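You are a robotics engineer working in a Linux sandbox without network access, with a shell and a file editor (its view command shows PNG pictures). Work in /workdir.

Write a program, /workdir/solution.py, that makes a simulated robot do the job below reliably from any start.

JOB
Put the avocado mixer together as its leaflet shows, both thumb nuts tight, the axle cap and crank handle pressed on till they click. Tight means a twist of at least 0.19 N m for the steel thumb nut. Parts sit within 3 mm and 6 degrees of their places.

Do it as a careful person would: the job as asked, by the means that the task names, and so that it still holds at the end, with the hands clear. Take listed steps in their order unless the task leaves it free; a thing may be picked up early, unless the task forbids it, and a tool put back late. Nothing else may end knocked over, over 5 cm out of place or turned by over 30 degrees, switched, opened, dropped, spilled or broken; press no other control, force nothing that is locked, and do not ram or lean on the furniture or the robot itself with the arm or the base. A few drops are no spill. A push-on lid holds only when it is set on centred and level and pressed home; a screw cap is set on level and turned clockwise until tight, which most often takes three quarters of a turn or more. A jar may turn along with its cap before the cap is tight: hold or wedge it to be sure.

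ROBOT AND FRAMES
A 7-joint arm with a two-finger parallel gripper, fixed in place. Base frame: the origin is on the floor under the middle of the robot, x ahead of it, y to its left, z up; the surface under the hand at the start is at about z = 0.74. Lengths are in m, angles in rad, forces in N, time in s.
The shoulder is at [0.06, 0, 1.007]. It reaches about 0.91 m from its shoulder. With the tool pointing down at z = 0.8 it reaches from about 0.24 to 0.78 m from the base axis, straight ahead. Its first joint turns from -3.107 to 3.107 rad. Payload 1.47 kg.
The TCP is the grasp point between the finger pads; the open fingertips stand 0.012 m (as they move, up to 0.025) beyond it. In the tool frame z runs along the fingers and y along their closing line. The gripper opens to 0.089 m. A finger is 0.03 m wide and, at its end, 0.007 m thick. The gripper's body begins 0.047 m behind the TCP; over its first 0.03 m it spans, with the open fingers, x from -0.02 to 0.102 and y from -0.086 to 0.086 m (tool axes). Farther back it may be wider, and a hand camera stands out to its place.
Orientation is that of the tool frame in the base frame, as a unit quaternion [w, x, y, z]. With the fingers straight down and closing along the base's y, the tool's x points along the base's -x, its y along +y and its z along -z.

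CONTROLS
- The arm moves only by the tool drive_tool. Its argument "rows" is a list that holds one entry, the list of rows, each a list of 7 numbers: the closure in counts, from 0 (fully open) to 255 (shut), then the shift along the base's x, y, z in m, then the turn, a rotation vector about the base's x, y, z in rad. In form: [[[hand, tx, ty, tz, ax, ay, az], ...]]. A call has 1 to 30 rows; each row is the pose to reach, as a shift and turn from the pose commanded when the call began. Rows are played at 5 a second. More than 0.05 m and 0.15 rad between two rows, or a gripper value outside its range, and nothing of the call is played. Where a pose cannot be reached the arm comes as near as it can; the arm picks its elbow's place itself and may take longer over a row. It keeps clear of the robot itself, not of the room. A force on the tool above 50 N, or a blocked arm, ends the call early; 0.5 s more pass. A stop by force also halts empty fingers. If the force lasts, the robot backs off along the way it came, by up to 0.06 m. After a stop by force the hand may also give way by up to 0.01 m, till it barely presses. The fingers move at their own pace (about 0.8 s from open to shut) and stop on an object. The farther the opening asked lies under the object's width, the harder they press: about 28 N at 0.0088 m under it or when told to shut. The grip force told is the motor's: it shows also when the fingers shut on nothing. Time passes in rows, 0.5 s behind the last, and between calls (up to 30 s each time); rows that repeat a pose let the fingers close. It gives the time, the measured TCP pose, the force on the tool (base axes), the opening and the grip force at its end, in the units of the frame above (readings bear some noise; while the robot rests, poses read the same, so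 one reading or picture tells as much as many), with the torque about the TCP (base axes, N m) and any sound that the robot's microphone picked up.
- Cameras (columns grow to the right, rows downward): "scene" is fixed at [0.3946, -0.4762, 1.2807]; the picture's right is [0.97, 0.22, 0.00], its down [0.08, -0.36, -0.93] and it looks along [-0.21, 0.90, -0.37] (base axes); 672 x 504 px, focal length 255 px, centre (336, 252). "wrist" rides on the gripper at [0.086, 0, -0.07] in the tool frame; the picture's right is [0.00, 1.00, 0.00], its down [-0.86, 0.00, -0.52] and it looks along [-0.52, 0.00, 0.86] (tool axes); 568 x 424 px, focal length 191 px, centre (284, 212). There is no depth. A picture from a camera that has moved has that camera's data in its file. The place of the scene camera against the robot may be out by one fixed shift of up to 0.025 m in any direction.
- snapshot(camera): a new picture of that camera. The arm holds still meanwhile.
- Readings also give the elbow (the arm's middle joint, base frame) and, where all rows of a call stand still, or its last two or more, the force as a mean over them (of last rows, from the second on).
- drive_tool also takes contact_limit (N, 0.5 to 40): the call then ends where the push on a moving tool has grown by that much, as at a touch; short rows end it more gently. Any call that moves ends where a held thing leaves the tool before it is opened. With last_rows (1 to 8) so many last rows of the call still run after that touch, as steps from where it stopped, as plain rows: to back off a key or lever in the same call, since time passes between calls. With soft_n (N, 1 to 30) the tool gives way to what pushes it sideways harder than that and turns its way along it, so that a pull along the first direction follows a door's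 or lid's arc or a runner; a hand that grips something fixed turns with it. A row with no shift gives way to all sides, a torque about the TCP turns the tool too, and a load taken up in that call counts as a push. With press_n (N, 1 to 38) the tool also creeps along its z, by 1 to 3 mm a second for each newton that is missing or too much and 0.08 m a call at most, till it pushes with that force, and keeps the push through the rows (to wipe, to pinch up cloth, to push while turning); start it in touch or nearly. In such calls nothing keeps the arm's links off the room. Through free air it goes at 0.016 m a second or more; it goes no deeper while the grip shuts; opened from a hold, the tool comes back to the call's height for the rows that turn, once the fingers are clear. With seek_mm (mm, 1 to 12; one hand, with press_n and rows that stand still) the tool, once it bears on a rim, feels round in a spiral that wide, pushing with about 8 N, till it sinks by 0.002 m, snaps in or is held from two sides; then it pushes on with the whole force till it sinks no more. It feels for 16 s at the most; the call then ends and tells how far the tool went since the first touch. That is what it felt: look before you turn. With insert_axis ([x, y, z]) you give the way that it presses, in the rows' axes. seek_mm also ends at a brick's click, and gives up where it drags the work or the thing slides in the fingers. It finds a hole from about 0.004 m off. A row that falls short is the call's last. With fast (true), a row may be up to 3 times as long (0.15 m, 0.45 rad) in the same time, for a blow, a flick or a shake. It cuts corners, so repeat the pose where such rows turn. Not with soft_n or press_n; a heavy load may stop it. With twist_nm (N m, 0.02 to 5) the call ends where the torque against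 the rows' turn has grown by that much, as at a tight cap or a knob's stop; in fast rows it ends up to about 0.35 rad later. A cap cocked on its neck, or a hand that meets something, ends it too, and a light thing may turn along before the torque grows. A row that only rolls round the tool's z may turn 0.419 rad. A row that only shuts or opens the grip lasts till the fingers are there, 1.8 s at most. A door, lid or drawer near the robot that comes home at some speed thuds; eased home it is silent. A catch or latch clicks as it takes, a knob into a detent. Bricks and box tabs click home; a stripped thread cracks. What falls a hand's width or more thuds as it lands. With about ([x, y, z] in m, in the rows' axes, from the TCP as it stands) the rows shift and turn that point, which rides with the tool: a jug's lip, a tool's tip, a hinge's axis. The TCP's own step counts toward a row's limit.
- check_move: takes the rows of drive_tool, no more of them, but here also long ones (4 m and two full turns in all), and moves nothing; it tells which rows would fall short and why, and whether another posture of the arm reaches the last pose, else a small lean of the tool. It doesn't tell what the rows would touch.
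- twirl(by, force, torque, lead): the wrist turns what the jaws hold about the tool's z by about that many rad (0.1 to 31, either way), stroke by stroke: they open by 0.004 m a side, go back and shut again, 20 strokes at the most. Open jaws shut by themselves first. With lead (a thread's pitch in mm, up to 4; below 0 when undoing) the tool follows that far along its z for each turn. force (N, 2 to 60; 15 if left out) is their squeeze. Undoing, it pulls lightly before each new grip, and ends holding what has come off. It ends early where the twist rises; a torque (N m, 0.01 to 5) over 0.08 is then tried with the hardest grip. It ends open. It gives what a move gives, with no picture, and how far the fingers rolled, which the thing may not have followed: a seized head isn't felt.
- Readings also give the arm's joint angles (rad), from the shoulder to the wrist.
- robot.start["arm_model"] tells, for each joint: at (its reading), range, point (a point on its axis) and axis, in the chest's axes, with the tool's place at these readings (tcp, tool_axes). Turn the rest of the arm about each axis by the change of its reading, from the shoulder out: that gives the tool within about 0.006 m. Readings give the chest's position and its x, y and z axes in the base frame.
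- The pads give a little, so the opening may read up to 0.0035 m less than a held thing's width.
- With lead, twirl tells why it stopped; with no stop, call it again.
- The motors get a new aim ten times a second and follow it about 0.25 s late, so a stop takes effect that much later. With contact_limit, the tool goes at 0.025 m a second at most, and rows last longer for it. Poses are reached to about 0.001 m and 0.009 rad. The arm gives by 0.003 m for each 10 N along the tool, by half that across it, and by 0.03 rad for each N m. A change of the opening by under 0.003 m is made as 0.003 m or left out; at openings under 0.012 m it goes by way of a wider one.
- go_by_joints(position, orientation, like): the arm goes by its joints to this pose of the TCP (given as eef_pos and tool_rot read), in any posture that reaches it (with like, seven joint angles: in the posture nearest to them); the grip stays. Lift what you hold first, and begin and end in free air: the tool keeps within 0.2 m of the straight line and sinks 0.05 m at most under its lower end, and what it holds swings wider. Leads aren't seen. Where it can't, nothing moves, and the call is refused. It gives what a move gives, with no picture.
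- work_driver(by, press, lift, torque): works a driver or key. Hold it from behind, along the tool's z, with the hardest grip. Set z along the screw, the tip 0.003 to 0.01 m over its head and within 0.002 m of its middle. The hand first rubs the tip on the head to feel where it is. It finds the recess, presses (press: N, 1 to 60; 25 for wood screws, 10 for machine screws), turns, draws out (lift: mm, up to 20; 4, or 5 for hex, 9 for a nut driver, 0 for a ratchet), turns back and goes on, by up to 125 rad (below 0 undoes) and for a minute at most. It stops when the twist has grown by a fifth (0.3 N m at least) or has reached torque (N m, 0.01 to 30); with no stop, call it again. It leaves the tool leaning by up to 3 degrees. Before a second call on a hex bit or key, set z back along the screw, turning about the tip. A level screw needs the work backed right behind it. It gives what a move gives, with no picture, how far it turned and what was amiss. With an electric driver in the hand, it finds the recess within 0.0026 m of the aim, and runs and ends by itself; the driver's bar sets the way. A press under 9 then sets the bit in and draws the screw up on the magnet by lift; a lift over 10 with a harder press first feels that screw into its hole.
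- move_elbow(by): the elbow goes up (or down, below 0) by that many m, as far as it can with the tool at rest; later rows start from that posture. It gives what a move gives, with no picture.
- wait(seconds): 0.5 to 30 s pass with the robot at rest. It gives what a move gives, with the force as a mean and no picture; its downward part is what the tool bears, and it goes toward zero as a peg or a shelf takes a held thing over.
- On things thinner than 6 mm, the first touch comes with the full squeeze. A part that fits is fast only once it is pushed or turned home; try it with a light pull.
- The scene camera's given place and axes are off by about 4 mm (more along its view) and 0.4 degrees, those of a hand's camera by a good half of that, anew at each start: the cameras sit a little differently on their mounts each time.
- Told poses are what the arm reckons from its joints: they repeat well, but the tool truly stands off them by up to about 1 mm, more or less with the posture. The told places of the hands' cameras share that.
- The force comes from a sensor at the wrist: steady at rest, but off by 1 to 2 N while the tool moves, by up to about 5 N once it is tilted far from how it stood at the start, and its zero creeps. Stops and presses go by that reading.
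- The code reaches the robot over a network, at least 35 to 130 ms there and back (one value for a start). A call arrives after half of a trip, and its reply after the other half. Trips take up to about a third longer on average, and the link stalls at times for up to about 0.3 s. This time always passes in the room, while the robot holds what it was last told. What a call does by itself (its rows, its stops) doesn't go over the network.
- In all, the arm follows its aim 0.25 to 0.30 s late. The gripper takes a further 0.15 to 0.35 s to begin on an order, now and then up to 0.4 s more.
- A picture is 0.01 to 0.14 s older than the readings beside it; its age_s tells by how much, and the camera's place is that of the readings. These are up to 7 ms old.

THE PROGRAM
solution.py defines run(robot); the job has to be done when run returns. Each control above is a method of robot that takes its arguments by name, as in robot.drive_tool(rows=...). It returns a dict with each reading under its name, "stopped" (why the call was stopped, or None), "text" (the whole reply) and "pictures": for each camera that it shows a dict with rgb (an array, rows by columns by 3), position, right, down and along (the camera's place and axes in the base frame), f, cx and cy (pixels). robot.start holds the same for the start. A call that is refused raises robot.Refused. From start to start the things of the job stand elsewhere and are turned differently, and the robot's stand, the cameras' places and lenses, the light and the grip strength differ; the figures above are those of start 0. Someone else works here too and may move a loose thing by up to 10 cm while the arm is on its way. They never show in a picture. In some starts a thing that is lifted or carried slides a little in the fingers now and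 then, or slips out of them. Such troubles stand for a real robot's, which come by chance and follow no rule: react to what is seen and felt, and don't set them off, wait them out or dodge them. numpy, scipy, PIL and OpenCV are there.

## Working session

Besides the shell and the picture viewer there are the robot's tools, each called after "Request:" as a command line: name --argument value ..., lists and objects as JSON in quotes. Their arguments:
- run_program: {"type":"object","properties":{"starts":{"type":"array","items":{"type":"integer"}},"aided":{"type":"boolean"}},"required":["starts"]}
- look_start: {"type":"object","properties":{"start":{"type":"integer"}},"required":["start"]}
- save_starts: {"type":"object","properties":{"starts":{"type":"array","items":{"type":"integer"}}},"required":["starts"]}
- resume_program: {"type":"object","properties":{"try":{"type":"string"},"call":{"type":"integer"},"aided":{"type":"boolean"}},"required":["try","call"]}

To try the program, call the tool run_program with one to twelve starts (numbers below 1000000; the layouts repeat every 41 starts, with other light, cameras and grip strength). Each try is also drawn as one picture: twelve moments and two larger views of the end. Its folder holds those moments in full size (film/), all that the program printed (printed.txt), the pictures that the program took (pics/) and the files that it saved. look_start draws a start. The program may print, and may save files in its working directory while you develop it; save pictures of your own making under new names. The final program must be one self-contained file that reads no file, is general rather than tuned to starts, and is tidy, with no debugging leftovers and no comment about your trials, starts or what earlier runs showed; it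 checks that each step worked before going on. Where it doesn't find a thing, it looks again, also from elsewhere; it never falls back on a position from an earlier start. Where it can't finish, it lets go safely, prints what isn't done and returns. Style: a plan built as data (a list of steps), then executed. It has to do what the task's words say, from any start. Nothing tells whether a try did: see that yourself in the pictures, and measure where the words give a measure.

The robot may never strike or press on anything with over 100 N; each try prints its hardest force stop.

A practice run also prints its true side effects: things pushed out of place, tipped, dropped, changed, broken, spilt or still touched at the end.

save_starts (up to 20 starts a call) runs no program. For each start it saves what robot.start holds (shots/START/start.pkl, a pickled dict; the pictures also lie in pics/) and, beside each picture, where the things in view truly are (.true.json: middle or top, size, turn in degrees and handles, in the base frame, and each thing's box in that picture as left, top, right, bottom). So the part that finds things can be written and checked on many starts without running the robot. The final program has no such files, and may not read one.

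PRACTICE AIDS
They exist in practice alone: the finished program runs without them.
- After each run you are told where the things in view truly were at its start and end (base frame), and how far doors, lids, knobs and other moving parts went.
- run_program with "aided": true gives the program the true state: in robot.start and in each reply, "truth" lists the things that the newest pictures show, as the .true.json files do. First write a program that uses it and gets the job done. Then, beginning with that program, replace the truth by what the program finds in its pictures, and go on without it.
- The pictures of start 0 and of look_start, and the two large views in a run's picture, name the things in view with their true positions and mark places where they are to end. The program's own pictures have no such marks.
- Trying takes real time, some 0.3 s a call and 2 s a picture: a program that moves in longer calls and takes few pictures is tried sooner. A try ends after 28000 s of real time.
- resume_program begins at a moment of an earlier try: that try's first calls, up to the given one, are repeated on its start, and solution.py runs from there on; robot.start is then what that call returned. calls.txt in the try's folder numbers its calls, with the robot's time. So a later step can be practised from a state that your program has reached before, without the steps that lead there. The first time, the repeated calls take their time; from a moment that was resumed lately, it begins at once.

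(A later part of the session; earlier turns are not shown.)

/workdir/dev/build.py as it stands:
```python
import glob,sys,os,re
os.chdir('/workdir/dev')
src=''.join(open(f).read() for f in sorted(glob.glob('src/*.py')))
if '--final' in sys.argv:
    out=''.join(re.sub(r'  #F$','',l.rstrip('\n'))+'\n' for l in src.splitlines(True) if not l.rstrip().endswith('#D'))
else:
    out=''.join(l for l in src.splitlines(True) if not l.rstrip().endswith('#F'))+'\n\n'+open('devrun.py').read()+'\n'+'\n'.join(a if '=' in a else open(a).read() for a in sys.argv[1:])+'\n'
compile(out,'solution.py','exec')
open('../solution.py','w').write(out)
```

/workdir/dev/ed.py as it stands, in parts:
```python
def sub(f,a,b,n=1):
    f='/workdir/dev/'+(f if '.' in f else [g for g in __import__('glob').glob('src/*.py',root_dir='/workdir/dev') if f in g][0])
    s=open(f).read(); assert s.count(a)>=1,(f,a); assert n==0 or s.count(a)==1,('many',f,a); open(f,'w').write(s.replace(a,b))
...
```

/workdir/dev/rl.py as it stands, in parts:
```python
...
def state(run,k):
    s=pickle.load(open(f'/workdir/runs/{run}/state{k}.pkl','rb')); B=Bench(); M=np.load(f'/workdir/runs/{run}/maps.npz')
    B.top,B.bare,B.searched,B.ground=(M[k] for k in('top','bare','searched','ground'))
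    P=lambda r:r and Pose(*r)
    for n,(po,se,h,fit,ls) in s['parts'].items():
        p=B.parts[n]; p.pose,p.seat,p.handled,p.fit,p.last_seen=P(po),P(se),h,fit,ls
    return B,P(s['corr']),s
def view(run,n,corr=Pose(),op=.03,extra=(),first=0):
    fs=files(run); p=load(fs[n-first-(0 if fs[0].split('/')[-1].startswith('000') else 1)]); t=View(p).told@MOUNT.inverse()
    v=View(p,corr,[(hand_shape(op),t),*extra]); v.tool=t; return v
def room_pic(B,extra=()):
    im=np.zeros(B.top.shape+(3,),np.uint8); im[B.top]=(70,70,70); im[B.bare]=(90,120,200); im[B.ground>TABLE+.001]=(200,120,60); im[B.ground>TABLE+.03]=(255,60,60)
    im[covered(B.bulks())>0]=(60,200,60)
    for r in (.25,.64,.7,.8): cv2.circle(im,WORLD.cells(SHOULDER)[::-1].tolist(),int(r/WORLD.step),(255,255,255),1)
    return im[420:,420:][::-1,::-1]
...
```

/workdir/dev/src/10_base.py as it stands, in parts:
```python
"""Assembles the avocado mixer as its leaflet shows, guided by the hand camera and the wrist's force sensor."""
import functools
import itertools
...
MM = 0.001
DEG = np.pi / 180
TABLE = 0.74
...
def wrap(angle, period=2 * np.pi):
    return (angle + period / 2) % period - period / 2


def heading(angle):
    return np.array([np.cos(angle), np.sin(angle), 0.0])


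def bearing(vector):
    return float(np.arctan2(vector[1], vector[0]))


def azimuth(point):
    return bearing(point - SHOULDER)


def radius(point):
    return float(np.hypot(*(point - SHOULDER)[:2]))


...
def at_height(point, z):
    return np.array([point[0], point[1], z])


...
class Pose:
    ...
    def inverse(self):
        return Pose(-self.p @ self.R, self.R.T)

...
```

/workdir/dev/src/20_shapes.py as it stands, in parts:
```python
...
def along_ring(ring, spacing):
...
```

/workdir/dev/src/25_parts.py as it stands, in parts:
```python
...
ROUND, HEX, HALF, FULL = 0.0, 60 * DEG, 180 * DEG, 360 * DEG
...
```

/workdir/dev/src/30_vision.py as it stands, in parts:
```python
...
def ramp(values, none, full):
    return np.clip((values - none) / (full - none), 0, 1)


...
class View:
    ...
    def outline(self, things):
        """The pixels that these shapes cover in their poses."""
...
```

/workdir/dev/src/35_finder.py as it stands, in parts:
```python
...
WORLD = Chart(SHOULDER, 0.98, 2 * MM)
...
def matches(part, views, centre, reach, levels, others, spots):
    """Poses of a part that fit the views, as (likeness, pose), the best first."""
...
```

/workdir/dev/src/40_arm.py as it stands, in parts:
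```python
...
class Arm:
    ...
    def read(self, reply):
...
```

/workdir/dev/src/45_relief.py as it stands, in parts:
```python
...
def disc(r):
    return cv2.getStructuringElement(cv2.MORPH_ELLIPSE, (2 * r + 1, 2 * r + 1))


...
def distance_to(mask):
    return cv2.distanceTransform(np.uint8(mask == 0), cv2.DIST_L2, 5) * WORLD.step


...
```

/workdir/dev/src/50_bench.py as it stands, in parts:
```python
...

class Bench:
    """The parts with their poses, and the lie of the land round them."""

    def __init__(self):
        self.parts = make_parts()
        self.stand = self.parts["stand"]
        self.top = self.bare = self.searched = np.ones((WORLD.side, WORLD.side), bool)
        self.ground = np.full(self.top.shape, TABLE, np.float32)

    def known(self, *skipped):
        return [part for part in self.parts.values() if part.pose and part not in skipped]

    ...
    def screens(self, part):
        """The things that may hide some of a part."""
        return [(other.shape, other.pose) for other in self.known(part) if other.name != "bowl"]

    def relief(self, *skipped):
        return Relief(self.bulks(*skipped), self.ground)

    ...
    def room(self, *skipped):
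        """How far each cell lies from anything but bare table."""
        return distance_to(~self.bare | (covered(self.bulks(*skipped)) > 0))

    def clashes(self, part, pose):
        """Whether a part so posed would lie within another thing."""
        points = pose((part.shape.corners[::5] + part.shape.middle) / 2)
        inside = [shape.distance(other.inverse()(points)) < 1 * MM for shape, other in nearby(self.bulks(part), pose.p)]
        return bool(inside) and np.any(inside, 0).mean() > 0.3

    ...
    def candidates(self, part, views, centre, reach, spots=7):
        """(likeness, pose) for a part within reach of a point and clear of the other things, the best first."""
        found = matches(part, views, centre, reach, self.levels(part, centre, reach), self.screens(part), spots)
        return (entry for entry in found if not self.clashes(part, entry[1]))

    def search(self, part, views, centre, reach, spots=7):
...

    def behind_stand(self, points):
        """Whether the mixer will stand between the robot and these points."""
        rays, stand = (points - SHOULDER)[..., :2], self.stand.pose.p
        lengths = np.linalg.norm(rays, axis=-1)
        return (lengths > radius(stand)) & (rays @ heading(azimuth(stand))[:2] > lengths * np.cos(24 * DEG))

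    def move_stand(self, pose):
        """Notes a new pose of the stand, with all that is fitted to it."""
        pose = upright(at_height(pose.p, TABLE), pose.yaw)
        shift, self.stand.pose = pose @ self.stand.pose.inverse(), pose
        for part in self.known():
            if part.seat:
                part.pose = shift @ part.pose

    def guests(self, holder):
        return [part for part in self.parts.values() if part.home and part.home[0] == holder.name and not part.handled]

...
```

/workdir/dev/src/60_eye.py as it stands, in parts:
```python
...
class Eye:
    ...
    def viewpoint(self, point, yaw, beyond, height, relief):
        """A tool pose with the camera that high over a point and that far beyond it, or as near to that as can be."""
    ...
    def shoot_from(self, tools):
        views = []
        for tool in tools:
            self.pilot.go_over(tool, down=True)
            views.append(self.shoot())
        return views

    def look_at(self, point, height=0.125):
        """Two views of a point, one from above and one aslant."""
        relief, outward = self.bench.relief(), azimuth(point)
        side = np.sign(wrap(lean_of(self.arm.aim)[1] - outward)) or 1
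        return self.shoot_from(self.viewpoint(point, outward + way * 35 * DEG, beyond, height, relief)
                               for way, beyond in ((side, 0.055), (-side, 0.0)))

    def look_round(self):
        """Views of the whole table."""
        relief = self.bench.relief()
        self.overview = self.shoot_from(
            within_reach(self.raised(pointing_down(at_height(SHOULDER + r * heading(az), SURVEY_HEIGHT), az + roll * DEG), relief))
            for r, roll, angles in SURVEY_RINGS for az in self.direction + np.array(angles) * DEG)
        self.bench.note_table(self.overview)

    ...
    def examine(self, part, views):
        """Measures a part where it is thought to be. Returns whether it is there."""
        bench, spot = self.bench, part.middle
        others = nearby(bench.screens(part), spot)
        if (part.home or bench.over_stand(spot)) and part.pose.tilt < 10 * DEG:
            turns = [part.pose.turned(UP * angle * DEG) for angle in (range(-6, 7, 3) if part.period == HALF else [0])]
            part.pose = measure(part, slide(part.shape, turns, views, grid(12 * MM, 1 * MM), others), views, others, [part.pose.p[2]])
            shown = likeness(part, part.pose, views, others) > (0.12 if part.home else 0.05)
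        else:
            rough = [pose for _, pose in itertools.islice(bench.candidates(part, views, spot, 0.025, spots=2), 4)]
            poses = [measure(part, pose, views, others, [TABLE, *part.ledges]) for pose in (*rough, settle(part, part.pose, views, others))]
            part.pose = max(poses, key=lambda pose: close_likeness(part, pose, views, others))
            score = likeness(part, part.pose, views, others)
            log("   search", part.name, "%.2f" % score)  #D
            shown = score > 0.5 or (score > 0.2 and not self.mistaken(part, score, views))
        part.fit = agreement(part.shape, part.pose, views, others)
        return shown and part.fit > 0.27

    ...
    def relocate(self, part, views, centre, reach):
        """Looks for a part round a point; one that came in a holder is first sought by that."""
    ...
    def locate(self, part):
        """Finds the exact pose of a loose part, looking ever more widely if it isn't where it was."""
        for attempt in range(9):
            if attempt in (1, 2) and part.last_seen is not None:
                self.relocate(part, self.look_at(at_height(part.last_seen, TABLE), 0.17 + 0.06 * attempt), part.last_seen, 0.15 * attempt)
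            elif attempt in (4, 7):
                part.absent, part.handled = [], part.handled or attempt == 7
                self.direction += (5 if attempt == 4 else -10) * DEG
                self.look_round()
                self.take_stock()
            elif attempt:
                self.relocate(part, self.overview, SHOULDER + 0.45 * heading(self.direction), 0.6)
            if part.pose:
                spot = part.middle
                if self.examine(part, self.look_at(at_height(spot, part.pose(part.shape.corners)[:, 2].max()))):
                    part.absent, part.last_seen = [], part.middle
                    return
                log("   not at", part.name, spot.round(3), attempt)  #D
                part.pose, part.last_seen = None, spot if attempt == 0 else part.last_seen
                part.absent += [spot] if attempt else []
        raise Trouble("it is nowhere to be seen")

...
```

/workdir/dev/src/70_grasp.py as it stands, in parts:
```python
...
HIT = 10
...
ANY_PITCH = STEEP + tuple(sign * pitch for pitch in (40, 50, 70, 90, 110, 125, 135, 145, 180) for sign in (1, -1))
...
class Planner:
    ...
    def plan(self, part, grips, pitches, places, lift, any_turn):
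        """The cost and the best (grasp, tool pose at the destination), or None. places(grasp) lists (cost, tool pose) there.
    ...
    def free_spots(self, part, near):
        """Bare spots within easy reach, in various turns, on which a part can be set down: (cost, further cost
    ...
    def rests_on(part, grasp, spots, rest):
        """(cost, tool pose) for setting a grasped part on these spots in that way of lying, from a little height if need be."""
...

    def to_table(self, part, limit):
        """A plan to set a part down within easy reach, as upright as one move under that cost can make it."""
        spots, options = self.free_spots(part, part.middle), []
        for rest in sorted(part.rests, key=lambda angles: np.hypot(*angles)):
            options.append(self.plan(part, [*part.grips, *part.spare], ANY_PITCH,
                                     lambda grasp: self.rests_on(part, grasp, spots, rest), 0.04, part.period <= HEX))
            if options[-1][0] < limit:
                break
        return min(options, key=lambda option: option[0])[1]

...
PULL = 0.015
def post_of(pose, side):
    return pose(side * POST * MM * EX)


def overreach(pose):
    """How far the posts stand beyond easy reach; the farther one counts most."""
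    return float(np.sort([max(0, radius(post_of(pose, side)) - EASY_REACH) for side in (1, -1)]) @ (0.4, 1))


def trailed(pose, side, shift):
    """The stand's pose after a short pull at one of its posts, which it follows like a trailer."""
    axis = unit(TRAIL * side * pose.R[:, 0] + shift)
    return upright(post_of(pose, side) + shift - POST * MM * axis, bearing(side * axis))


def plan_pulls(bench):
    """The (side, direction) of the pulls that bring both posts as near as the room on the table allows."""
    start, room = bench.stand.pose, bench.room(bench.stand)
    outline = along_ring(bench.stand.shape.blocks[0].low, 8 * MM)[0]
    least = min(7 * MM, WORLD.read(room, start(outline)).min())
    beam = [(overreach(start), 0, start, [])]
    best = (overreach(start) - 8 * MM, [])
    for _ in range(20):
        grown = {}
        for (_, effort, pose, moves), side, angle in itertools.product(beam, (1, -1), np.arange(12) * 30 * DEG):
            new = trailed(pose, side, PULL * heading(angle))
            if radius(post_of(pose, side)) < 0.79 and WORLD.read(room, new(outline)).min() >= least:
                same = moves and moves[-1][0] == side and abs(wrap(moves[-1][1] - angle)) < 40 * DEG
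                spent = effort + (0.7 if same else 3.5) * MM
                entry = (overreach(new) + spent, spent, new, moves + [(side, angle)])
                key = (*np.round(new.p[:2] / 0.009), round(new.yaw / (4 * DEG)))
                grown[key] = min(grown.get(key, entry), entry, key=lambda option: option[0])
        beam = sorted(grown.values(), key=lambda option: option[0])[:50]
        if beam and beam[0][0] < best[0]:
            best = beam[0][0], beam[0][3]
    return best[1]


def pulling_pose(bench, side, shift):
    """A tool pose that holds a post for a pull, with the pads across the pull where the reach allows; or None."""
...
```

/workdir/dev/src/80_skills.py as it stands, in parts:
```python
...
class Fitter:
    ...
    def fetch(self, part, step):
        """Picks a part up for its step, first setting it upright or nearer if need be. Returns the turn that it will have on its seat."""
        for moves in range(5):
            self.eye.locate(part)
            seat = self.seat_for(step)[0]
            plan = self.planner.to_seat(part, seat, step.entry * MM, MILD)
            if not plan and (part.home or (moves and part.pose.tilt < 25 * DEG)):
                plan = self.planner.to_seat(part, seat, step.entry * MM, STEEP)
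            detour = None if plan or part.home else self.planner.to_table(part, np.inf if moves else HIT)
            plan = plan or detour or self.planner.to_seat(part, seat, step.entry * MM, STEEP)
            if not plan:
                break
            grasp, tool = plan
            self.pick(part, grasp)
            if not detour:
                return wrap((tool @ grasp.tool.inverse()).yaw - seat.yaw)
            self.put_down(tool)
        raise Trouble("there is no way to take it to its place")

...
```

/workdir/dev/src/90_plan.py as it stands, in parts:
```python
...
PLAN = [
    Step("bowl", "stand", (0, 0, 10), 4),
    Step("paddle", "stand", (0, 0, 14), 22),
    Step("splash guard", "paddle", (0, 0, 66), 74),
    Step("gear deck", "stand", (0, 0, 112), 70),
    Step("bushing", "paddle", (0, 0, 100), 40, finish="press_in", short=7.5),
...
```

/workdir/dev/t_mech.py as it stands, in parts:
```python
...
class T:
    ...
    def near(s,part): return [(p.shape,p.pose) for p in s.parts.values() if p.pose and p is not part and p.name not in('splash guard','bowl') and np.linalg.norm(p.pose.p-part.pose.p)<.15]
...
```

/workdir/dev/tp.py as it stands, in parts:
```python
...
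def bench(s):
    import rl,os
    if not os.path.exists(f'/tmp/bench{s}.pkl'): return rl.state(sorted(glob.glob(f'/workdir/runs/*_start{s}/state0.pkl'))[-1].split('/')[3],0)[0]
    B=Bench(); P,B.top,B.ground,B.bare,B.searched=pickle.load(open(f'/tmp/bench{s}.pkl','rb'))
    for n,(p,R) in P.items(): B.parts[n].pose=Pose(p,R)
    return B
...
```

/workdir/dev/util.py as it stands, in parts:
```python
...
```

View /tmp/a.png

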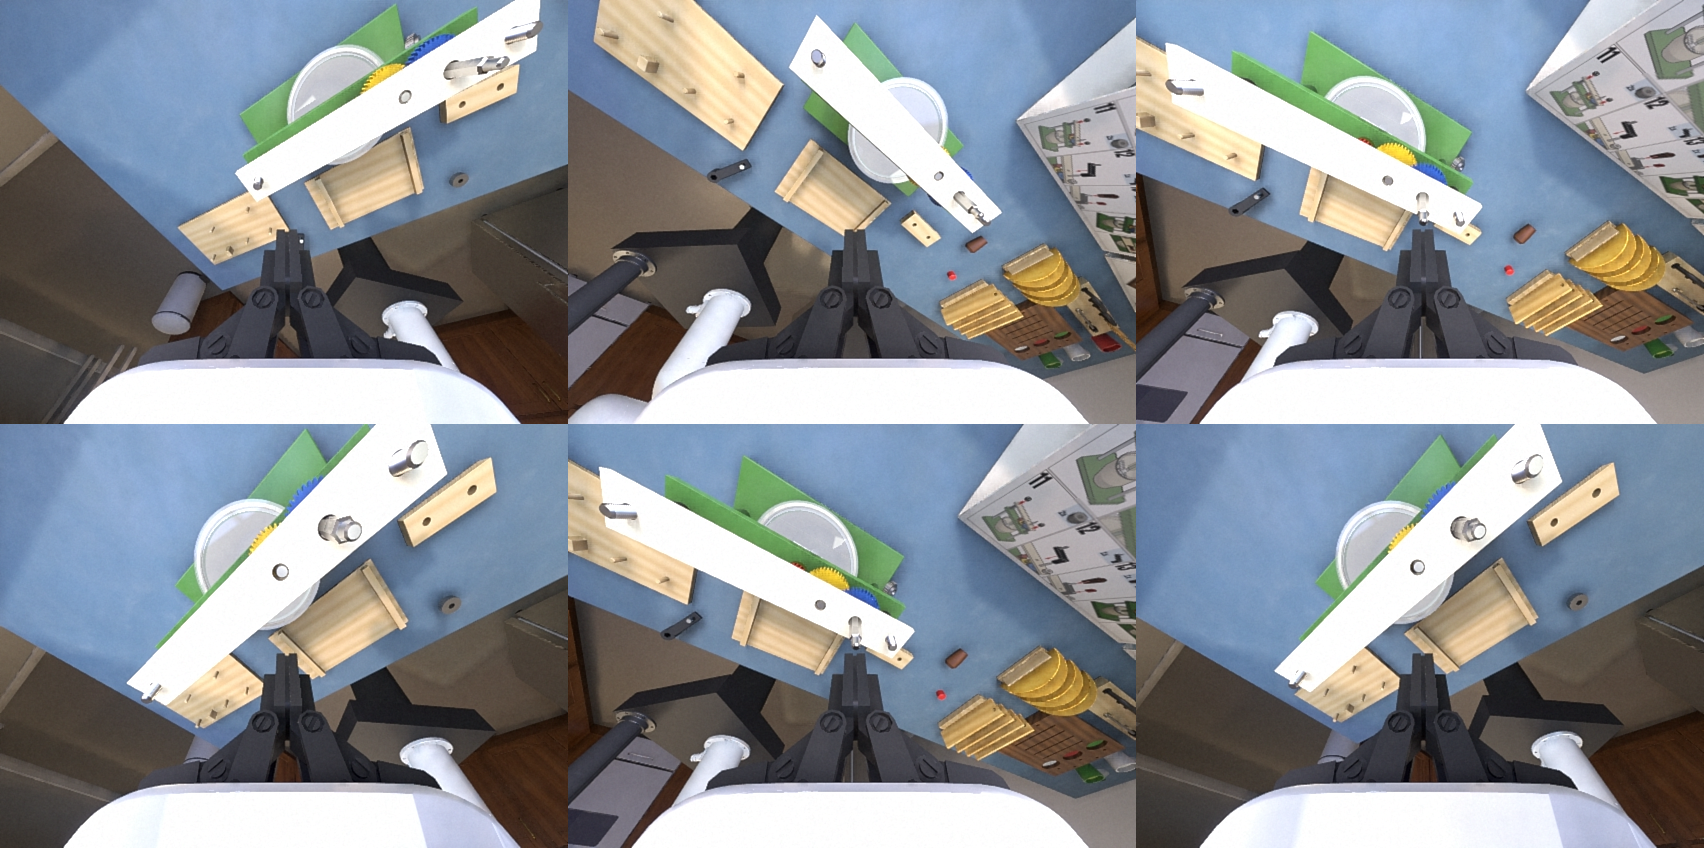

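```bash
cd /workdir/dev; cat src/35_finder*
```

```text
# ---------------------------------------------------------------- finding parts

class Chart:
    """A square grid of cells over the table; the first index runs along x."""

    def __init__(self, centre, reach, step):
        self.step, self.side = step, 2 * int(reach / step) + 1
        self.corner = flat(centre) - step * (self.side // 2) * (EX + EY)

    def cells(self, points):
        return np.round((points[..., :2] - self.corner[:2]) / self.step).clip(0, self.side - 1).astype(np.int32)

    def places(self):
        ticks = np.arange(self.side, dtype=np.float32) * self.step
        return self.corner.astype(np.float32) + np.stack(np.meshgrid(ticks, ticks, 0, indexing="ij"), -1)[:, :, 0]

    def around(self, centre, reach):
        mask = np.zeros((self.side, self.side), np.uint8)
        return cv2.circle(mask, self.cells(centre)[::-1].tolist(), round(reach / self.step), 1, -1) > 0

    def read(self, layer, points):
        cells = self.cells(points)
        return layer[cells[..., 0], cells[..., 1]]

    def project(self, view, image, z):
        """An image of a view as it falls on the level z."""
        lens = np.array([[view.f, 0, view.centre[0]], [0, view.f, view.centre[1]], [0, 0, 1]])
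        plane = np.array([EY * self.step, EX * self.step, at_height(self.corner, z) - view.pose.p]).T
        return cv2.warpPerspective(image, lens @ view.pose.R.T @ plane, (self.side, self.side),
                                   flags=cv2.INTER_LINEAR | cv2.WARP_INVERSE_MAP)

    def nearness(self, view):
        """A weight for each cell that grows with the size at which the view shows it."""
        rays = self.places() + (UP * TABLE - view.pose.p).astype(np.float32)
        return (rays @ view.pose.axis.astype(np.float32) > 0) / np.square(rays).sum(-1)

    def shares(self, views, colour, levels):
        """For each level, how much the views that see a cell show that colour there."""
        sums = np.zeros((len(levels), self.side, self.side, 2), np.float32)
        for view in views:
            weight = self.nearness(view)[..., None]
            image = np.dstack([view.colours[colour] * view.clear, 255 * view.clear])
            for layer, z in zip(sums, levels):
                layer += weight * self.project(view, image, z)
        return sums[..., 0] / (sums[..., 1] + 1e-3)


WORLD = Chart(SHOULDER, 0.98, 2 * MM)


def probes(shape, rotation, step):
    """For a shape that lies so turned on the level zero: its pose, points inside it and points just beside it."""
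    corners = shape.corners @ rotation.T
    low, high = corners.min(0), corners.max(0)
    ticks = [np.arange(low[i] - 3 * step, high[i] + 3 * step, step / 2) for i in (0, 1)]
    levels = low[2] + np.arange(1, np.clip(round((high[2] - low[2]) / step), 1, 14) + 1) * step - step / 2
    lattice = np.stack(np.meshgrid(*ticks, levels, indexing="ij"), -1)
    distance = shape.distance(lattice.reshape(-1, 3) @ rotation).reshape(lattice.shape[:-1])
    beside = (distance > 0.8 * step) & (distance < 2.2 * step) & (distance.min(2, keepdims=True) > 0.8 * step)
    inside = lattice[distance < max(-0.3 * step, distance.min() / 2)]
    anchor = at_height(inside[np.argmin(np.linalg.norm(inside - np.median(inside, 0), axis=1))], low[2])
    chance = np.random.default_rng(0)
    return Pose(-anchor, rotation), *(chance.permutation(points)[:60] - anchor for points in (inside, lattice[beside]))


def guesses(part, views, centre, reach, levels):
    """Rough poses of a part within reach of a point, the likeliest first, by where the views show its colour.
    levels holds, for each height at which it may rest, the cells of the world where it may."""
    step = float(np.clip(part.shape.size / 14, 2 * MM if reach < 0.05 else 3 * MM, 6 * MM))
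    layouts = [probes(part.shape, lying(*rest), step) for rest in part.rests]
    everything = np.vstack([points for _, *both in layouts for points in both])
    chart = Chart(centre, reach + np.hypot(*everything[:, :2].T).max() + 3 * step, step)
    depth = int((everything[:, 2].max() + max(levels) - min(levels)) / step) + 2
    volume = chart.shares(views, part.colour, min(levels) + step * (np.arange(depth) + 0.5))
    places = chart.places()
    searched = {level: chart.around(centre, reach) & WORLD.read(cells, places) for level, cells in levels.items()}
    found = []
    for (rest, inside, beside), level in itertools.product(layouts, levels):
        lift = round((level - min(levels)) / step)
        axial = inside[np.argmin(np.hypot(*inside[:, :2].T))]
        cells = np.flatnonzero(searched[level] & (volume[lift + int(axial[2] / step)] > 0.25))
        spots = places.reshape(-1, 3)[cells]
        span = FULL if 0.1 < rest.tilt < 3 else part.period if part.period > HEX else 1e-3
        for yaw in np.arange(0, span if len(cells) else 0, min(20 * DEG, 2 * step / part.shape.size)):
            scores = 0
            for sign, points in ((1, inside), (-1, beside)):
                i, j, k = np.round(points @ turn(UP * yaw).T / step - (0, 0, 0.5)).astype(int).T
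                scores += sign * volume.ravel()[cells[:, None] + ((k + lift) * chart.side + i) * chart.side + j].mean(1)
            for _ in range(5):
                best = np.argmax(scores)
                found.append((float(scores[best]), upright(at_height(spots[best], level), yaw) @ rest))
                scores[np.linalg.norm(spots - spots[best], axis=1) < 0.02] = -1
    return sorted((entry for entry in found if entry[0] > 0.1), key=lambda entry: -entry[0])


def alike(part, a, b, distance, angle):
    """Whether two poses of a part are about the same, its symmetry aside."""
    between = a.inverse() @ b
    return (np.linalg.norm(a(part.shape.middle) - b(part.shape.middle)) < distance and between.tilt < angle
            and (part.period <= HEX or abs(wrap(between.yaw, part.period)) < angle))


def distinct(part, ranked, spots):
    """The best guesses at so many spots, with two at the most for each way of lying there."""
    groups = []
    for score, pose in ranked:
        group = next((group for group in groups if alike(part, pose, group[0], 0.9 * part.shape.size + 5 * MM, FULL)), None)
        if group is None and len(groups) < spots and score > 0.5 * ranked[0][0]:
            groups.append([pose])
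        elif group and score > 0.3 * ranked[0][0]:
            kin = [other for other in group if np.allclose(other.R[2], pose.R[2])]
            if len(kin) < 2 and not any(alike(part, pose, other, 0.4 * part.shape.size, 50 * DEG) for other in kin):
                group.append(pose)
    return [pose for group in groups for pose in group]


def best_views(views, point, count):
    seeing = [view for view in views if view.open_to(point[None])[0]]
    return sorted(seeing, key=lambda view: np.linalg.norm(view.pose.p - point))[:count]


def colour_shares(part, pose, views, inward=None, outward=5 * MM):
    """The shares of the part's colour and of the table's that the views show within its outline, or in a band that far
    inward of it, and those in a band outward of it."""
    sums = np.full((2, 3), 1e-9)
    for view in views:
        inside, scale = view.outline([(part.shape, pose)]), view.f / np.linalg.norm(pose.p - view.pose.p)
        core = cv2.erode(inside, disc(max(1, round(inward * scale)))) if inward else 0
        around = cv2.dilate(inside, disc(max(1, round(outward * scale))))
        for row, mask in zip(sums, (inside - core, around - inside)):
            shown = (mask & view.clear) > 0
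            row += view.colours[part.colour][shown].sum(), view.colours["table"][shown].sum(), 255 * shown.sum()
    return sums[:, :2] / sums[:, 2:]


def filling(part, pose, views):
    """How much more of the part's colour, and less of the table's, the views show within its outline than round it."""
    own, table = np.subtract(*colour_shares(part, pose, views))
    return float(np.sqrt(max(own, 0) * (0.35 + 0.65 * max(-table, 0))))


def likeness(part, pose, views, others):
    """How well a pose fits the views in edges and colour; parts are more often found the way they come."""
    usual = abs(pose.tilt - np.hypot(*part.rests[0]) * DEG) < 10 * DEG
    return agreement(part.shape, pose, views, others) * filling(part, pose, views) * (1 if usual else 0.93)


def close_likeness(part, pose, views, others):
    """A sharper likeness for near views, in which a round part's colour ends at its outline. Parts hardly come upside down."""
    own = np.subtract(*colour_shares(part, pose, views, 3 * MM, 3 * MM))[0] if part.period <= HEX else 1
    return likeness(part, pose, views, others) * max(own, 0.05) * (0.45 if pose.tilt > 110 * DEG and not part.handled else 1)


def standing_fit(part, place, views):
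    """The likeness of a part that stands in a holder at about that place."""
    chosen = best_views(views, place.p, 4)
    return likeness(part, slide(part.shape, [place], chosen, grid(3 * MM, 1 * MM)), chosen, ()) if chosen else 0


def is_bar(part):
    return part.period == FULL and part.shape.size > 0.1


def settle(part, pose, views, others):
    """Pulls a rough pose of a resting part onto the edges."""
    lean = 8 if 0.1 < pose.tilt < 3 else 2 if part.period == FULL else 0.01
    spin = 12 if part.period > HEX or lean == 8 else 0.01
    reach = min(0.4 * part.shape.size, 0.4 * part.shape.height + 3 * MM, 32 * MM)
    if is_bar(part):
        pose = slide(part.shape, [pose], views, np.vstack([grid(6 * MM, 3 * MM) + x * MM * pose.R[:, 0] for x in range(-100, 101, 10)]), others)
    pose = slide(part.shape, [pose], views, grid(reach, min(reach / 4, 3 * MM)), others)
    return refine(part.shape, pose, views, (4, 4, min(lean, 1), lean, lean, spin), others, reaches=(4, 3, 2, 1.5))


def lying(roll, pitch):
    return turn(EY * pitch * DEG) @ turn(EX * roll * DEG)


def best_phase(part, pose, views, others):
    """Turns a hexagonal part to where its corners show, and slides or turns a bar to where its holes do."""
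    if part.period == HEX:
        turns = [pose.turned(pose.axis * angle * DEG) for angle in range(-30, 30, 5)]
        return slide(part.shape, turns, views, grid(0.6 * MM, 0.3 * MM), others)
    if is_bar(part):
        shifts = np.arange(-40, 40, 0.7)[:, None] * MM * pose.R[:, 0]
        return slide(part.shape, [pose, pose.turned(pose.axis * HALF)], views, shifts, others)
    return pose


def measure(part, pose, views, others, levels):
    """The exact pose of a resting part; one that seems to stand flat is taken to do so."""
    shape, spin = part.shape, 5 if part.period else 0.01
    pose = refine(shape, pose, views, (2, 2, 2, 5, 5, spin), others, axes=pose.R)
    pose = best_phase(part, pose, views, others)
    pose = refine(shape, pose, views, (1, 1, 1, 3, 3, spin), others, axes=pose.R, reaches=(2, 1.5, 1.5))
    if abs(pose.axis[2]) < np.cos(8 * DEG):
        return pose
    level = pose.turned(turn_vector(turn_between(pose.axis, UP * np.sign(pose.axis[2]))), pose(shape.middle))
    lowest = level(shape.corners)[:, 2].min()
    level = level.shifted(UP * (min(levels, key=lambda z: abs(z - lowest)) - lowest))
    level = refine(shape, level, views, (2, 2, 0.001, 0.001, 0.001, spin), others, reaches=(2, 1.5, 1.5))
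    return level if agreement(shape, level, views, others) > 0.9 * agreement(shape, pose, views, others) else pose


def matches(part, views, centre, reach, levels, others, spots):
    """Poses of a part that fit the views, as (likeness, pose), the best first."""
    found = []
    for pose in distinct(part, guesses(part, views, centre, reach, levels), spots):
        chosen = best_views(views, pose(part.shape.middle), 3)
        if chosen:
            pose = settle(part, pose, chosen, nearby(others, pose.p))
            found.append((likeness(part, pose, chosen, nearby(others, pose.p)), pose))
    return sorted(found, key=lambda entry: -entry[0])


def nearby(things, point):
    return [(shape, pose) for shape, pose in things if np.linalg.norm(pose(shape.middle) - point) < shape.size + 0.06]
```

```bash
cd /workdir/dev; cat > p4.py <<'E'
from rl import *
run='031_start28'
B,c,s=state(run,13)
p=B.parts['first nut']; p.pose=None; p.handled=True
centre=B.stand.pose(np.array([.08,0,0]))
for ks,reach in (((109,110),.15),((113,114),.3),((107,108,109,110,111,112,113,114),.3)):
    V=[view(run,k,c,0.002) for k in ks]
    t=time.time()
    for sc,po in itertools.islice(B.candidates(p,V,centre,reach),6):
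        print('X',ks,'%.2f'%sc,po(p.shape.middle).round(3),(B.stand.pose.inverse()(po(p.shape.middle))/MM).round(),'%.0f'%(po.tilt/DEG))
    print('X t',time.time()-t)
E
python p4.py | grep '^X'
```

```text
X (109, 110) 0.16 [0.589 0.368 0.747] [127.   5.   7.] 0
X (109, 110) 0.16 [0.544 0.448 0.842] [ 40.  34. 102.] 94
X (109, 110) 0.13 [0.587 0.376 0.768] [120.  10.  28.] 86
X (109, 110) 0.12 [0.589 0.368 0.747] [127.   5.   7.] 180
X (109, 110) 0.12 [0.544 0.443 0.768] [43. 31. 28.] 91
X (109, 110) 0.12 [0.589 0.372 0.753] [124.   8.  13.] 91
X t 1.201873540878296
X (113, 114) 0.38 [0.464 0.186 0.762] [ 156. -213.   22.] 0
X (113, 114) 0.26 [0.465 0.189 0.768] [ 155. -211.   28.] 94
X (113, 114) 0.23 [0.462 0.182 0.762] [ 157. -217.   22.] 180
X (113, 114) 0.17 [0.705 0.455 0.753] [155. 147.  13.] 83
X (113, 114) 0.16 [0.466 0.19  0.768] [ 155. -209.   28.] 92
X (113, 114) 0.14 [0.589 0.371 0.753] [125.   8.  13.] 93
X t 1.0179224014282227
X (107, 108, 109, 110, 111, 112, 113, 114) 0.28 [0.464 0.187 0.762] [ 155. -213.   22.] 0
X (107, 108, 109, 110, 111, 112, 113, 114) 0.21 [0.769 0.545 0.768] [142. 257.  28.] 71
X (107, 108, 109, 110, 111, 112, 113, 114) 0.19 [0.719 0.425 0.767] [185. 135.  27.] 76
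X (107, 108, 109, 110, 111, 112, 113, 114) 0.19 [0.463 0.183 0.762] [ 157. -217.   22.] 180
X (107, 108, 109, 110, 111, 112, 113, 114) 0.18 [0.706 0.437 0.768] [168. 135.  28.] 76
X (107, 108, 109, 110, 111, 112, 113, 114) 0.18 [0.717 0.433 0.753] [178. 139.  13.] 75
X t 1.1993529796600342
```

```bash
cd /workdir/dev; sed -n 1,95p src/30_vision*; cat > p4.py <<'E'
from rl import *
run='031_start28'
B,c,s=state(run,13)
A=np.zeros((3,3)); b=np.zeros(3)
for k,px in ((107,(412,40)),(109,(323,162)),(113,(325,162))):
    v=view(run,k,c,.002); d=v.pose.R@np.r_[(np.array(px)-v.centre)/v.f,1]; d/=np.linalg.norm(d); M=np.eye(3)-np.outer(d,d); A+=M; b+=M@v.pose.p
    q=v.pose.p+d*(.75-v.pose.p[2])/d[2]; print('X',k,v.pose.p.round(3),q.round(3),(B.stand.pose.inverse()(q)/MM).round())
E
python p4.py | grep '^X'; tail -30 ../runs/031_start28/printed.txt | cut -c1-200 | tail -5
```

```text
# ---------------------------------------------------------------- pictures and fitting

def ramp(values, none, full):
    return np.clip((values - none) / (full - none), 0, 1)


def colour_maps(rgb):
    """How much each pixel looks like each of the colours that matter, with the blue table as the standard."""
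    r, g, b = np.log(rgb + 6).transpose(2, 0, 1)
    x, y, light = r - g, b - g, np.maximum(np.maximum(r, g), b)
    bluish = (x - y < -0.28) & (x - y > -0.7) & (y > 0.1) & (b > np.log(80))
    if bluish.mean() > 0.02:
        x, y = x - np.median(x[bluish]) - 0.2, y - np.median(y[bluish]) + 0.27
    light = light - (np.median(light[bluish]) if bluish.mean() > 0.02 else np.log(160))
    warm = x - y
    green = ramp(x, -0.08, -0.18) * ramp(y, 0.12, 0.03)
    plain = ramp(warm, -0.34, -0.22) * (1 - green)
    maps = {
        "table": ramp(warm, -0.22, -0.32) * ramp(warm, -0.78, -0.66) * ramp(light, -0.85, -0.6) * ramp(y, 0.06, 0.14),
        "green": green,
        "blue": ramp(warm, -0.62, -0.8),
        "yellow": ramp(y, -0.2, -0.4) * ramp(x, -0.15, -0.05) * ramp(x, 0.5, 0.35),
        "red": ramp(x, 0.2, 0.45) * ramp(y, -0.3, -0.1),
        "brown": ramp(x, 0.03, 0.15) * ramp(x, 0.9, 0.6) * ramp(y, -0.45, -0.3) * ramp(light, 0.05, -0.15),
        "black": ramp(light - 1.2 * warm, 0.05, -0.2) * ramp(light, -0.1, -0.25) * ramp(np.abs(warm + 0.27), 0.38, 0.25),
        "steel": plain * ramp(warm, 0.15, 0.06) * ramp(light, -0.7, -0.45),
        "cream": plain * ramp(warm, 0.45, 0.3) * ramp(light, -0.5, -0.25),
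        "wood": ramp(warm, -0.02, 0.1) * ramp(warm, 0.75, 0.55) * ramp(light, -0.6, -0.35) * (1 - green),
    }
    return {name: (255 * share).astype(np.uint8) for name, share in maps.items()}


class View:
    """A picture with its camera's pose (x right, y down, z ahead) and the things that may hide others in it."""

    def __init__(self, picture, correction=Pose(), screens=()):
        self.told = Pose(picture["position"], np.array([picture[key] for key in ("right", "down", "along")]).T)
        self.told.R = Rotation.from_matrix(self.told.R).as_matrix()
        self.pose = self.told @ correction
        self.f = picture["f"]
        self.centre = np.array([picture["cx"], picture["cy"]]) - 0.5
        self.smooth = cv2.GaussianBlur(np.asarray(picture["rgb"])[..., :3].astype(np.float32), (0, 0), 0.6)
        self.colours = colour_maps(self.smooth)
        self.clear = 1 - self.outline(screens)
        self.clear[[0, -1]] = self.clear[:, [0, -1]] = 0

    def pixels(self, points):
        local = (points - self.pose.p) @ self.pose.R
        return self.centre + self.f * local[..., :2] / np.maximum(local[..., 2:], 1e-3)

    def outline(self, things):
        """The pixels that these shapes cover in their poses."""
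        mask = np.zeros(self.smooth.shape[:2], np.uint8)
        for shape, pose in things:
            for block in shape.blocks:
                corners = self.pixels(pose(np.vstack([block.low, block.high]))).clip(-2000, 2000)
                cv2.fillConvexPoly(mask, cv2.convexHull(np.round(16 * corners).astype(np.int32)), 1, shift=4)
        return mask

    def sample(self, pixels, image=None):
        image = self.smooth if image is None else image
        rows = np.asarray(pixels, np.float32).reshape(len(pixels), -1, 2)
        values = cv2.remap(image, rows, None, cv2.INTER_LINEAR, borderMode=cv2.BORDER_REPLICATE)
        return values.reshape(pixels.shape[:-1] + image.shape[2:])

    def open_to(self, points, others=()):
        """Whether each point lies in the picture with nothing known in front of it."""
        seen = self.sample(self.pixels(points), self.clear) > 0
        for shape, pose in others:
            back = pose.inverse()
            seen &= ~shape.hides(back(points), back(self.pose.p), 0.3 * MM)
        return seen

    def edges(self, shape, pose, others=()):
        """A shape's visible edge points (its own frame), their normals in the picture and their weights."""
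        points, tangents, weights = shape.edges(pose.inverse()(self.pose.p))
        if not len(points):
            return points, points[:, :2], weights
        world = pose(points)
        steps = self.pixels(world + 0.1 * MM * tangents @ pose.R.T) - self.pixels(world)
        lengths = np.linalg.norm(steps, axis=1)
        weights = weights * np.minimum(1, lengths * shape.spacing / (0.1 * MM) / 1.5)
        seen = self.open_to(world, others) & (lengths > 1e-3)
        return points[seen], (steps[seen] / lengths[seen, None])[:, ::-1] * (1, -1), weights[seen]

    def contrast(self, pixels, normals):
        """How clearly an edge with these normals passes through these pixels, from 0 to 1."""
        along = normals[..., ::-1] * (1, -1)
        across, lengthwise = (np.linalg.norm(self.sample(pixels + step) - self.sample(pixels - step), axis=-1)
                              for step in (0.8 * normals, 0.8 * along))
        strength = np.maximum(across - lengthwise, 0)
        return strength / (strength + 18)

    def nearest_edges(self, pixels, normals, reach):
        """The distance along each normal to the likeliest edge, and how much it can be trusted."""
X 107 [0.488 0.514 1.073] [0.596 0.375 0.75 ] [127.  15.  10.]
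X 109 [0.555 0.478 1.051] [0.594 0.374 0.75 ] [126.  13.  10.]
X 113 [0.554 0.478 1.051] [0.596 0.374 0.75 ] [128.  15.  10.]
[first nut c441]   TROUBLE there is no way to take it to its place
[first nut c446]   TROUBLE there is no way to take it to its place
[first nut c451]   TROUBLE there is no way to take it to its place
t=883 calls=454 cpu=185 mem=275M
Stopped at the first nut: there is no way to take it to its place. Not fitted: first nut, second nut, crank arm, handle, cap.
```

```bash
cd /workdir/dev; head -22 src/10_base.py; cp -r src /tmp/src_c8
cat > /tmp/e.py <<'E'
from ed import *
# views past the mixer
sub('vision','''    def sample(self, pixels, image=None):''','''    def past(self, things):
        """The view without the pixels that these things cover."""
        view = copy.copy(self)
        view.clear = self.clear & (1 - cv2.dilate(self.outline(things), disc(1)))
        return view

    def sample(self, pixels, image=None):''')
sub('base','import functools','import copy\nimport functools')
sub('bench','''    def relief(self, *skipped):''','''    def past_mixer(self, views):
        """The views without what the mixer hides of the table."""
        fitted = [(part.bulk, part.pose) for part in self.known(self.parts["bowl"]) if part.seat]
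        return [view.past(fitted) for view in views]

    def relief(self, *skipped):''')
sub('bench','''        found = matches(part, views, centre, reach, self.levels(part, centre, reach), self.screens(part), spots)
        return (entry for entry in found if not self.clashes(part, entry[1]))
''','''        found = []
        for low, levels in itertools.groupby(self.levels(part, centre, reach).items(), lambda entry: entry[0] < LOW):
            found += matches(part, self.past_mixer(views) if low else views, centre, reach, dict(levels), self.screens(part), spots)
        return (entry for entry in sorted(found, key=lambda entry: -entry[0]) if not self.clashes(part, entry[1]))
''')
sub('bench','''class Bench:''','''LOW = TABLE + 0.06


class Bench:''')
sub('bench','''    def behind_stand(self, points):''','''    def away_from_mixer(self, point):
        """The bearing that leads away from the mixer, for a point on which it looks down from close by; otherwise None."""
        x, y, _ = self.stand.pose.inverse()(point)
        away = np.array([x - np.clip(x, -0.07, 0.07), y, 0])
        if self.parts["gear deck"].seat and point[2] < TABLE + 0.11 and np.linalg.norm(away) < 0.1:
            return bearing(self.stand.pose.R @ away)
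        return None

    def behind_stand(self, points):''')
sub('bench','''    def guests(self, holder):''','''    def claim(self, part):
        """Notes a part as found. If that is where its twin was thought to be, it is the twin that is missing."""
        for twin in self.known(part):
            if twin.shape is part.shape and not twin.seat and np.linalg.norm(twin.middle - part.middle) < 12 * MM:
                twin.pose, twin.last_seen, twin.handled = None, part.last_seen, part.handled
        part.absent, part.last_seen = [], part.middle

    def guests(self, holder):''')
sub('eye','''        relief, outward = self.bench.relief(), azimuth(point)
        side =''','''        relief, outward, away = self.bench.relief(), azimuth(point), self.bench.away_from_mixer(point)
        if away is not None:
            return self.look_from(point, away + np.array([35, -35]) * DEG, 0.08, height)
        side =''')
sub('eye','''    def look_at(self, point, height=0.125):
        """Two views of a point, one from above and one aslant."""''','''    def look_from(self, point, bearings, distance, height):
        """Views of a point from that far off in these directions."""
        relief, outward = self.bench.relief(), azimuth(point)
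        return self.shoot_from(
            self.viewpoint(point + distance * heading(outward + roll), outward + np.clip(roll, -2, 2), 0, height, relief)
            for roll in np.sort(wrap(bearings - outward)))

    def look_at(self, point, height=0.125):
        """Two views of a point: one from above and one aslant, or both from its free side if it lies beside the mixer."""''')
sub('eye','''        else:
            rough = [pose''','''        else:
            views = bench.past_mixer(views) if spot[2] < LOW else views
            rough = [pose''')
sub('eye','''            if attempt in (1, 2) and part.last_seen is not None:
                self.relocate(part, self.look_at(at_height(part.last_seen, TABLE), 0.17 + 0.06 * attempt), part.last_seen, 0.15 * attempt)
''','''            if attempt in (1, 2, 3) and part.last_seen is not None:
                around = around or self.look_about(part.last_seen)
                self.relocate(part, around, part.last_seen, 0.15 * attempt)
''')
sub('eye','''        for attempt in range(9):
''','''        around = []
        for attempt in range(9):
''')
sub('eye','''                    part.absent, part.last_seen = [], part.middle
                    return
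''','''                    return self.bench.claim(part)
''')
sub('eye','''    def look_round(self):''','''    def look_about(self, point):
        """Views of the table round a point, or from all sides of the mixer if that is near."""
        stand = self.bench.stand.pose
        if self.bench.away_from_mixer(at_height(point, TABLE)) is None:
            return self.look_at(at_height(point, TABLE), 0.25)
        return self.look_from(stand.p, stand.yaw + np.array([35, 145, -145, -35]) * DEG, 0.17, 0.3)

    def look_round(self):''')
E
cat ed.py; python /tmp/e.py
```

```text
"""Assembles the avocado mixer as its leaflet shows, guided by the hand camera and the wrist's force sensor."""
import functools
import itertools
from dataclasses import dataclass, field

import cv2
import numpy as np
from scipy.spatial.transform import Rotation

MM = 0.001
DEG = np.pi / 180
TABLE = 0.74
SHOULDER = np.array([0.06, 0.0, 1.007])
EX, EY, UP = np.eye(3)


# ---------------------------------------------------------------- geometry

def turn(vector):
    return cv2.Rodrigues(np.asarray(vector, float))[0]


def sub(f,a,b,n=1):
    f='/workdir/dev/'+(f if '.' in f else [g for g in __import__('glob').glob('src/*.py',root_dir='/workdir/dev') if f in g][0])
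    s=open(f).read(); assert s.count(a)>=1,(f,a); assert n==0 or s.count(a)==1,('many',f,a); open(f,'w').write(s.replace(a,b))
def between(f,a,b,new):
    f='/workdir/dev/'+(f if '.' in f else [g for g in __import__('glob').glob('src/*.py',root_dir='/workdir/dev') if f in g][0])
    s=open(f).read(); i=s.index(a); j=s.index(b,i+1) if b else len(s); open(f,'w').write(s[:i]+new+s[j:])Traceback (most recent call last):
  File "/tmp/e.py", line 1, in <module>
    from ed import *
ModuleNotFoundError: No module named 'ed'
```

```bash
cd /workdir/dev; cat >> /tmp/e.py <<'E'
sub('eye','for attempt in range(9):','for attempt in range(10):')
sub('eye','''            elif attempt in (4, 7):
                part.absent, part.handled = [], part.handled or attempt == 7
                self.direction += (5 if attempt == 4 else -10) * DEG''','''            elif attempt in (5, 8):
                part.absent, part.handled = [], part.handled or attempt == 8
                self.direction += (5 if attempt == 5 else -10) * DEG''')
# detours turn keyed parts
sub('grasp','''    def to_table(self, part, limit):
        """A plan to set a part down within easy reach, as upright as one move under that cost can make it."""
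        spots, options = self.free_spots(part, part.middle), []
        for rest in sorted(part.rests, key=lambda angles: np.hypot(*angles)):
            options.append(self.plan(part, [*part.grips, *part.spare], ANY_PITCH,
                                     lambda grasp: self.rests_on(part, grasp, spots, rest), 0.04, part.period <= HEX))
''','''    def to_table(self, part, limit, seat=None):
        """A plan to set a part down within easy reach, as upright as one move under that cost can make it,
        and so turned that the wrist need not roll far between there and the seat."""
        spots, options = self.free_spots(part, part.middle), []

        def askew(pose):
            roll = wrap(pose.yaw - azimuth(pose.p) - seat.yaw + azimuth(seat.p)) if seat and part.period == FULL else 0
            return 6 * float(ramp(abs(roll), 90 * DEG, HALF))

        def places(grasp):
            return [(cost + askew(tool @ grasp.tool.inverse()), tool) for cost, tool in self.rests_on(part, grasp, spots, rest)]

        for rest in sorted(part.rests, key=lambda angles: np.hypot(*angles)):
            options.append(self.plan(part, [*part.grips, *part.spare], ANY_PITCH, places, 0.04, part.period <= HEX))
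''')
sub('skills','self.planner.to_table(part, np.inf if moves else HIT)','self.planner.to_table(part, np.inf if moves else HIT, seat)')
# pulls never go deeper into anything
sub('grasp','''    start, room = bench.stand.pose, bench.room(bench.stand)
    outline = along_ring(bench.stand.shape.blocks[0].low, 8 * MM)[0]
    least = min(7 * MM, WORLD.read(room, start(outline)).min())
    beam = [(overreach(start), 0, start, [])]
''','''    start, room = bench.stand.pose, bench.room(bench.stand)
    outline = along_ring(bench.stand.shape.blocks[0].low, 8 * MM)[0]
    lack = np.maximum(7 * MM - room + distance_to(room > 0), 0)

    def crowding(pose):
        return WORLD.read(lack, pose(outline)).sum()

    beam = [(overreach(start), 0, start, [])]
''')
sub('grasp','WORLD.read(room, new(outline)).min() >= least:','crowding(new) <= max(crowding(pose), 5 * MM):')
E
cp /tmp/e.py ./e_tmp.py; python e_tmp.py; rm e_tmp.py; python build.py; cat tf.py | head -20
```

```text
from util import *
import glob,cv2,sys,time
exec(''.join(open(f).read() for f in sorted(glob.glob('src/*.py'))))
from dimfit import overlay
def log(*a): print(*a)
MOUNT=Pose((.086,0,-.07),Rotation.from_matrix(np.array([[0,1,0],[-.857,0,-.515],[-.515,0,.857]]).T).as_matrix())
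def views(run,op=.0888,pick=None):
    V=[]
    for f in sorted(glob.glob(f'../runs/{run}/pics/*wrist.png'))[pick or slice(None)]:
        p=load(f[:-4]); t=View(p).told@MOUNT.inverse(); V.append(View(p,Pose(),[(hand_shape(op),t)]))
    return V
TN={'stand':'mixer stand','bowl':'mixer bowl','paddle':'mashing paddle','bushing':'brass bushing','first sleeve':'spacer sleeve','second sleeve':'spacer sleeve','first nut':'steel thumb nut','second nut':'steel thumb nut','cap':'axle cap','handle':'crank handle'}
def centre(part,pose):
    c=pose(part.shape.corners); return (c.min(0)+c.max(0))/2
if __name__=='__main__':
  for s in map(int,sys.argv[1:]):
    T=pickle.load(open(f'../runs/009_start{s}/truth.pkl','rb')); V=views(f'009_start{s}'); P=make_parts()
    W=Chart(SHOULDER,1,.004); free=(W.shares(V,'table',[TABLE])[0]>.5).astype(np.uint8); free=cv2.morphologyEx(free,cv2.MORPH_OPEN,disc(2)); dist=cv2.distanceTransform(1-free,cv2.DIST_L2,3)*W.step
    allowed=lambda p:W.read(dist,p)<.07
    for part in P.values():
```

```bash
cd /workdir/dev; cat > p5.py <<'E'
from rl import *
def sim(B):
    o0=overreach(B.stand.pose); n=0
    for _ in range(9):
        pulls=plan_pulls(B) if overreach(B.stand.pose)>15*MM else []
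        if not pulls: break
        side,first=pulls[0]
        shifts=[PULL*heading(a) for _,a in itertools.takewhile(lambda p:p[0]==side and abs(wrap(p[1]-first))<70*DEG,pulls[:4])]
        if not pulling_pose(B,side,sum(shifts)): n+=100; break
        for s in shifts: B.move_stand(trailed(B.stand.pose,side,s))
        n+=1
    return '%.0f->%.0f (%d)'%(o0/MM,overreach(B.stand.pose)/MM,n)
import os
if __name__=='__main__':
  for run in sorted(glob.glob('/workdir/runs/0(2[58]|3[01])_*') or glob.glob('/workdir/runs/02[58]_*')+glob.glob('/workdir/runs/03[01]_*')):
    run=run.split('/')[-1]; out=[]
    for k in (0,3,10):
        if os.path.exists(f'/workdir/runs/{run}/state{k}.pkl'):
            B,c,s=state(run,k)
            if overreach(B.stand.pose)>15*MM: out.append('k%d %s'%(k,sim(B)))
    if out: print('X',run,out)
  B,c,s=state('031_start24',3)
  print('X 24 k3',sim(B),B.stand.pose.p.round(3),B.stand.pose.yaw/DEG)
  for st in PLAN[3:10]: B.parts[st.part].pose=None
  print('X 24 k10',sim(B),B.stand.pose.p.round(3),B.stand.pose.yaw/DEG,[radius(post_of(B.stand.pose,s)).round(3) for s in (1,-1)])
  cv2.imwrite('/tmp/a.png',room_pic(B)[150:500,120:470,::-1])
E
python p5.py | grep '^X'
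```

```text
X 028_start10 ['k0 53->53 (0)', 'k3 53->53 (0)']
X 031_start24 ['k0 115->115 (0)', 'k3 115->115 (0)']
X 24 k3 115->115 (0) [0.524 0.507 0.74 ] -82.67021413200378Traceback (most recent call last):
  File "/workdir/dev/p5.py", line 25, in <module>
    print('X 24 k10',sim(B),B.stand.pose.p.round(3),B.stand.pose.yaw/DEG,[radius(post_of(B.stand.pose,s)).round(3) for s in (1,-1)])
                                                                          ^^^^^^^^^^^^^^^^^^^^^^^^^^^^^^^^^^^^^
AttributeError: 'float' object has no attribute 'round'
```

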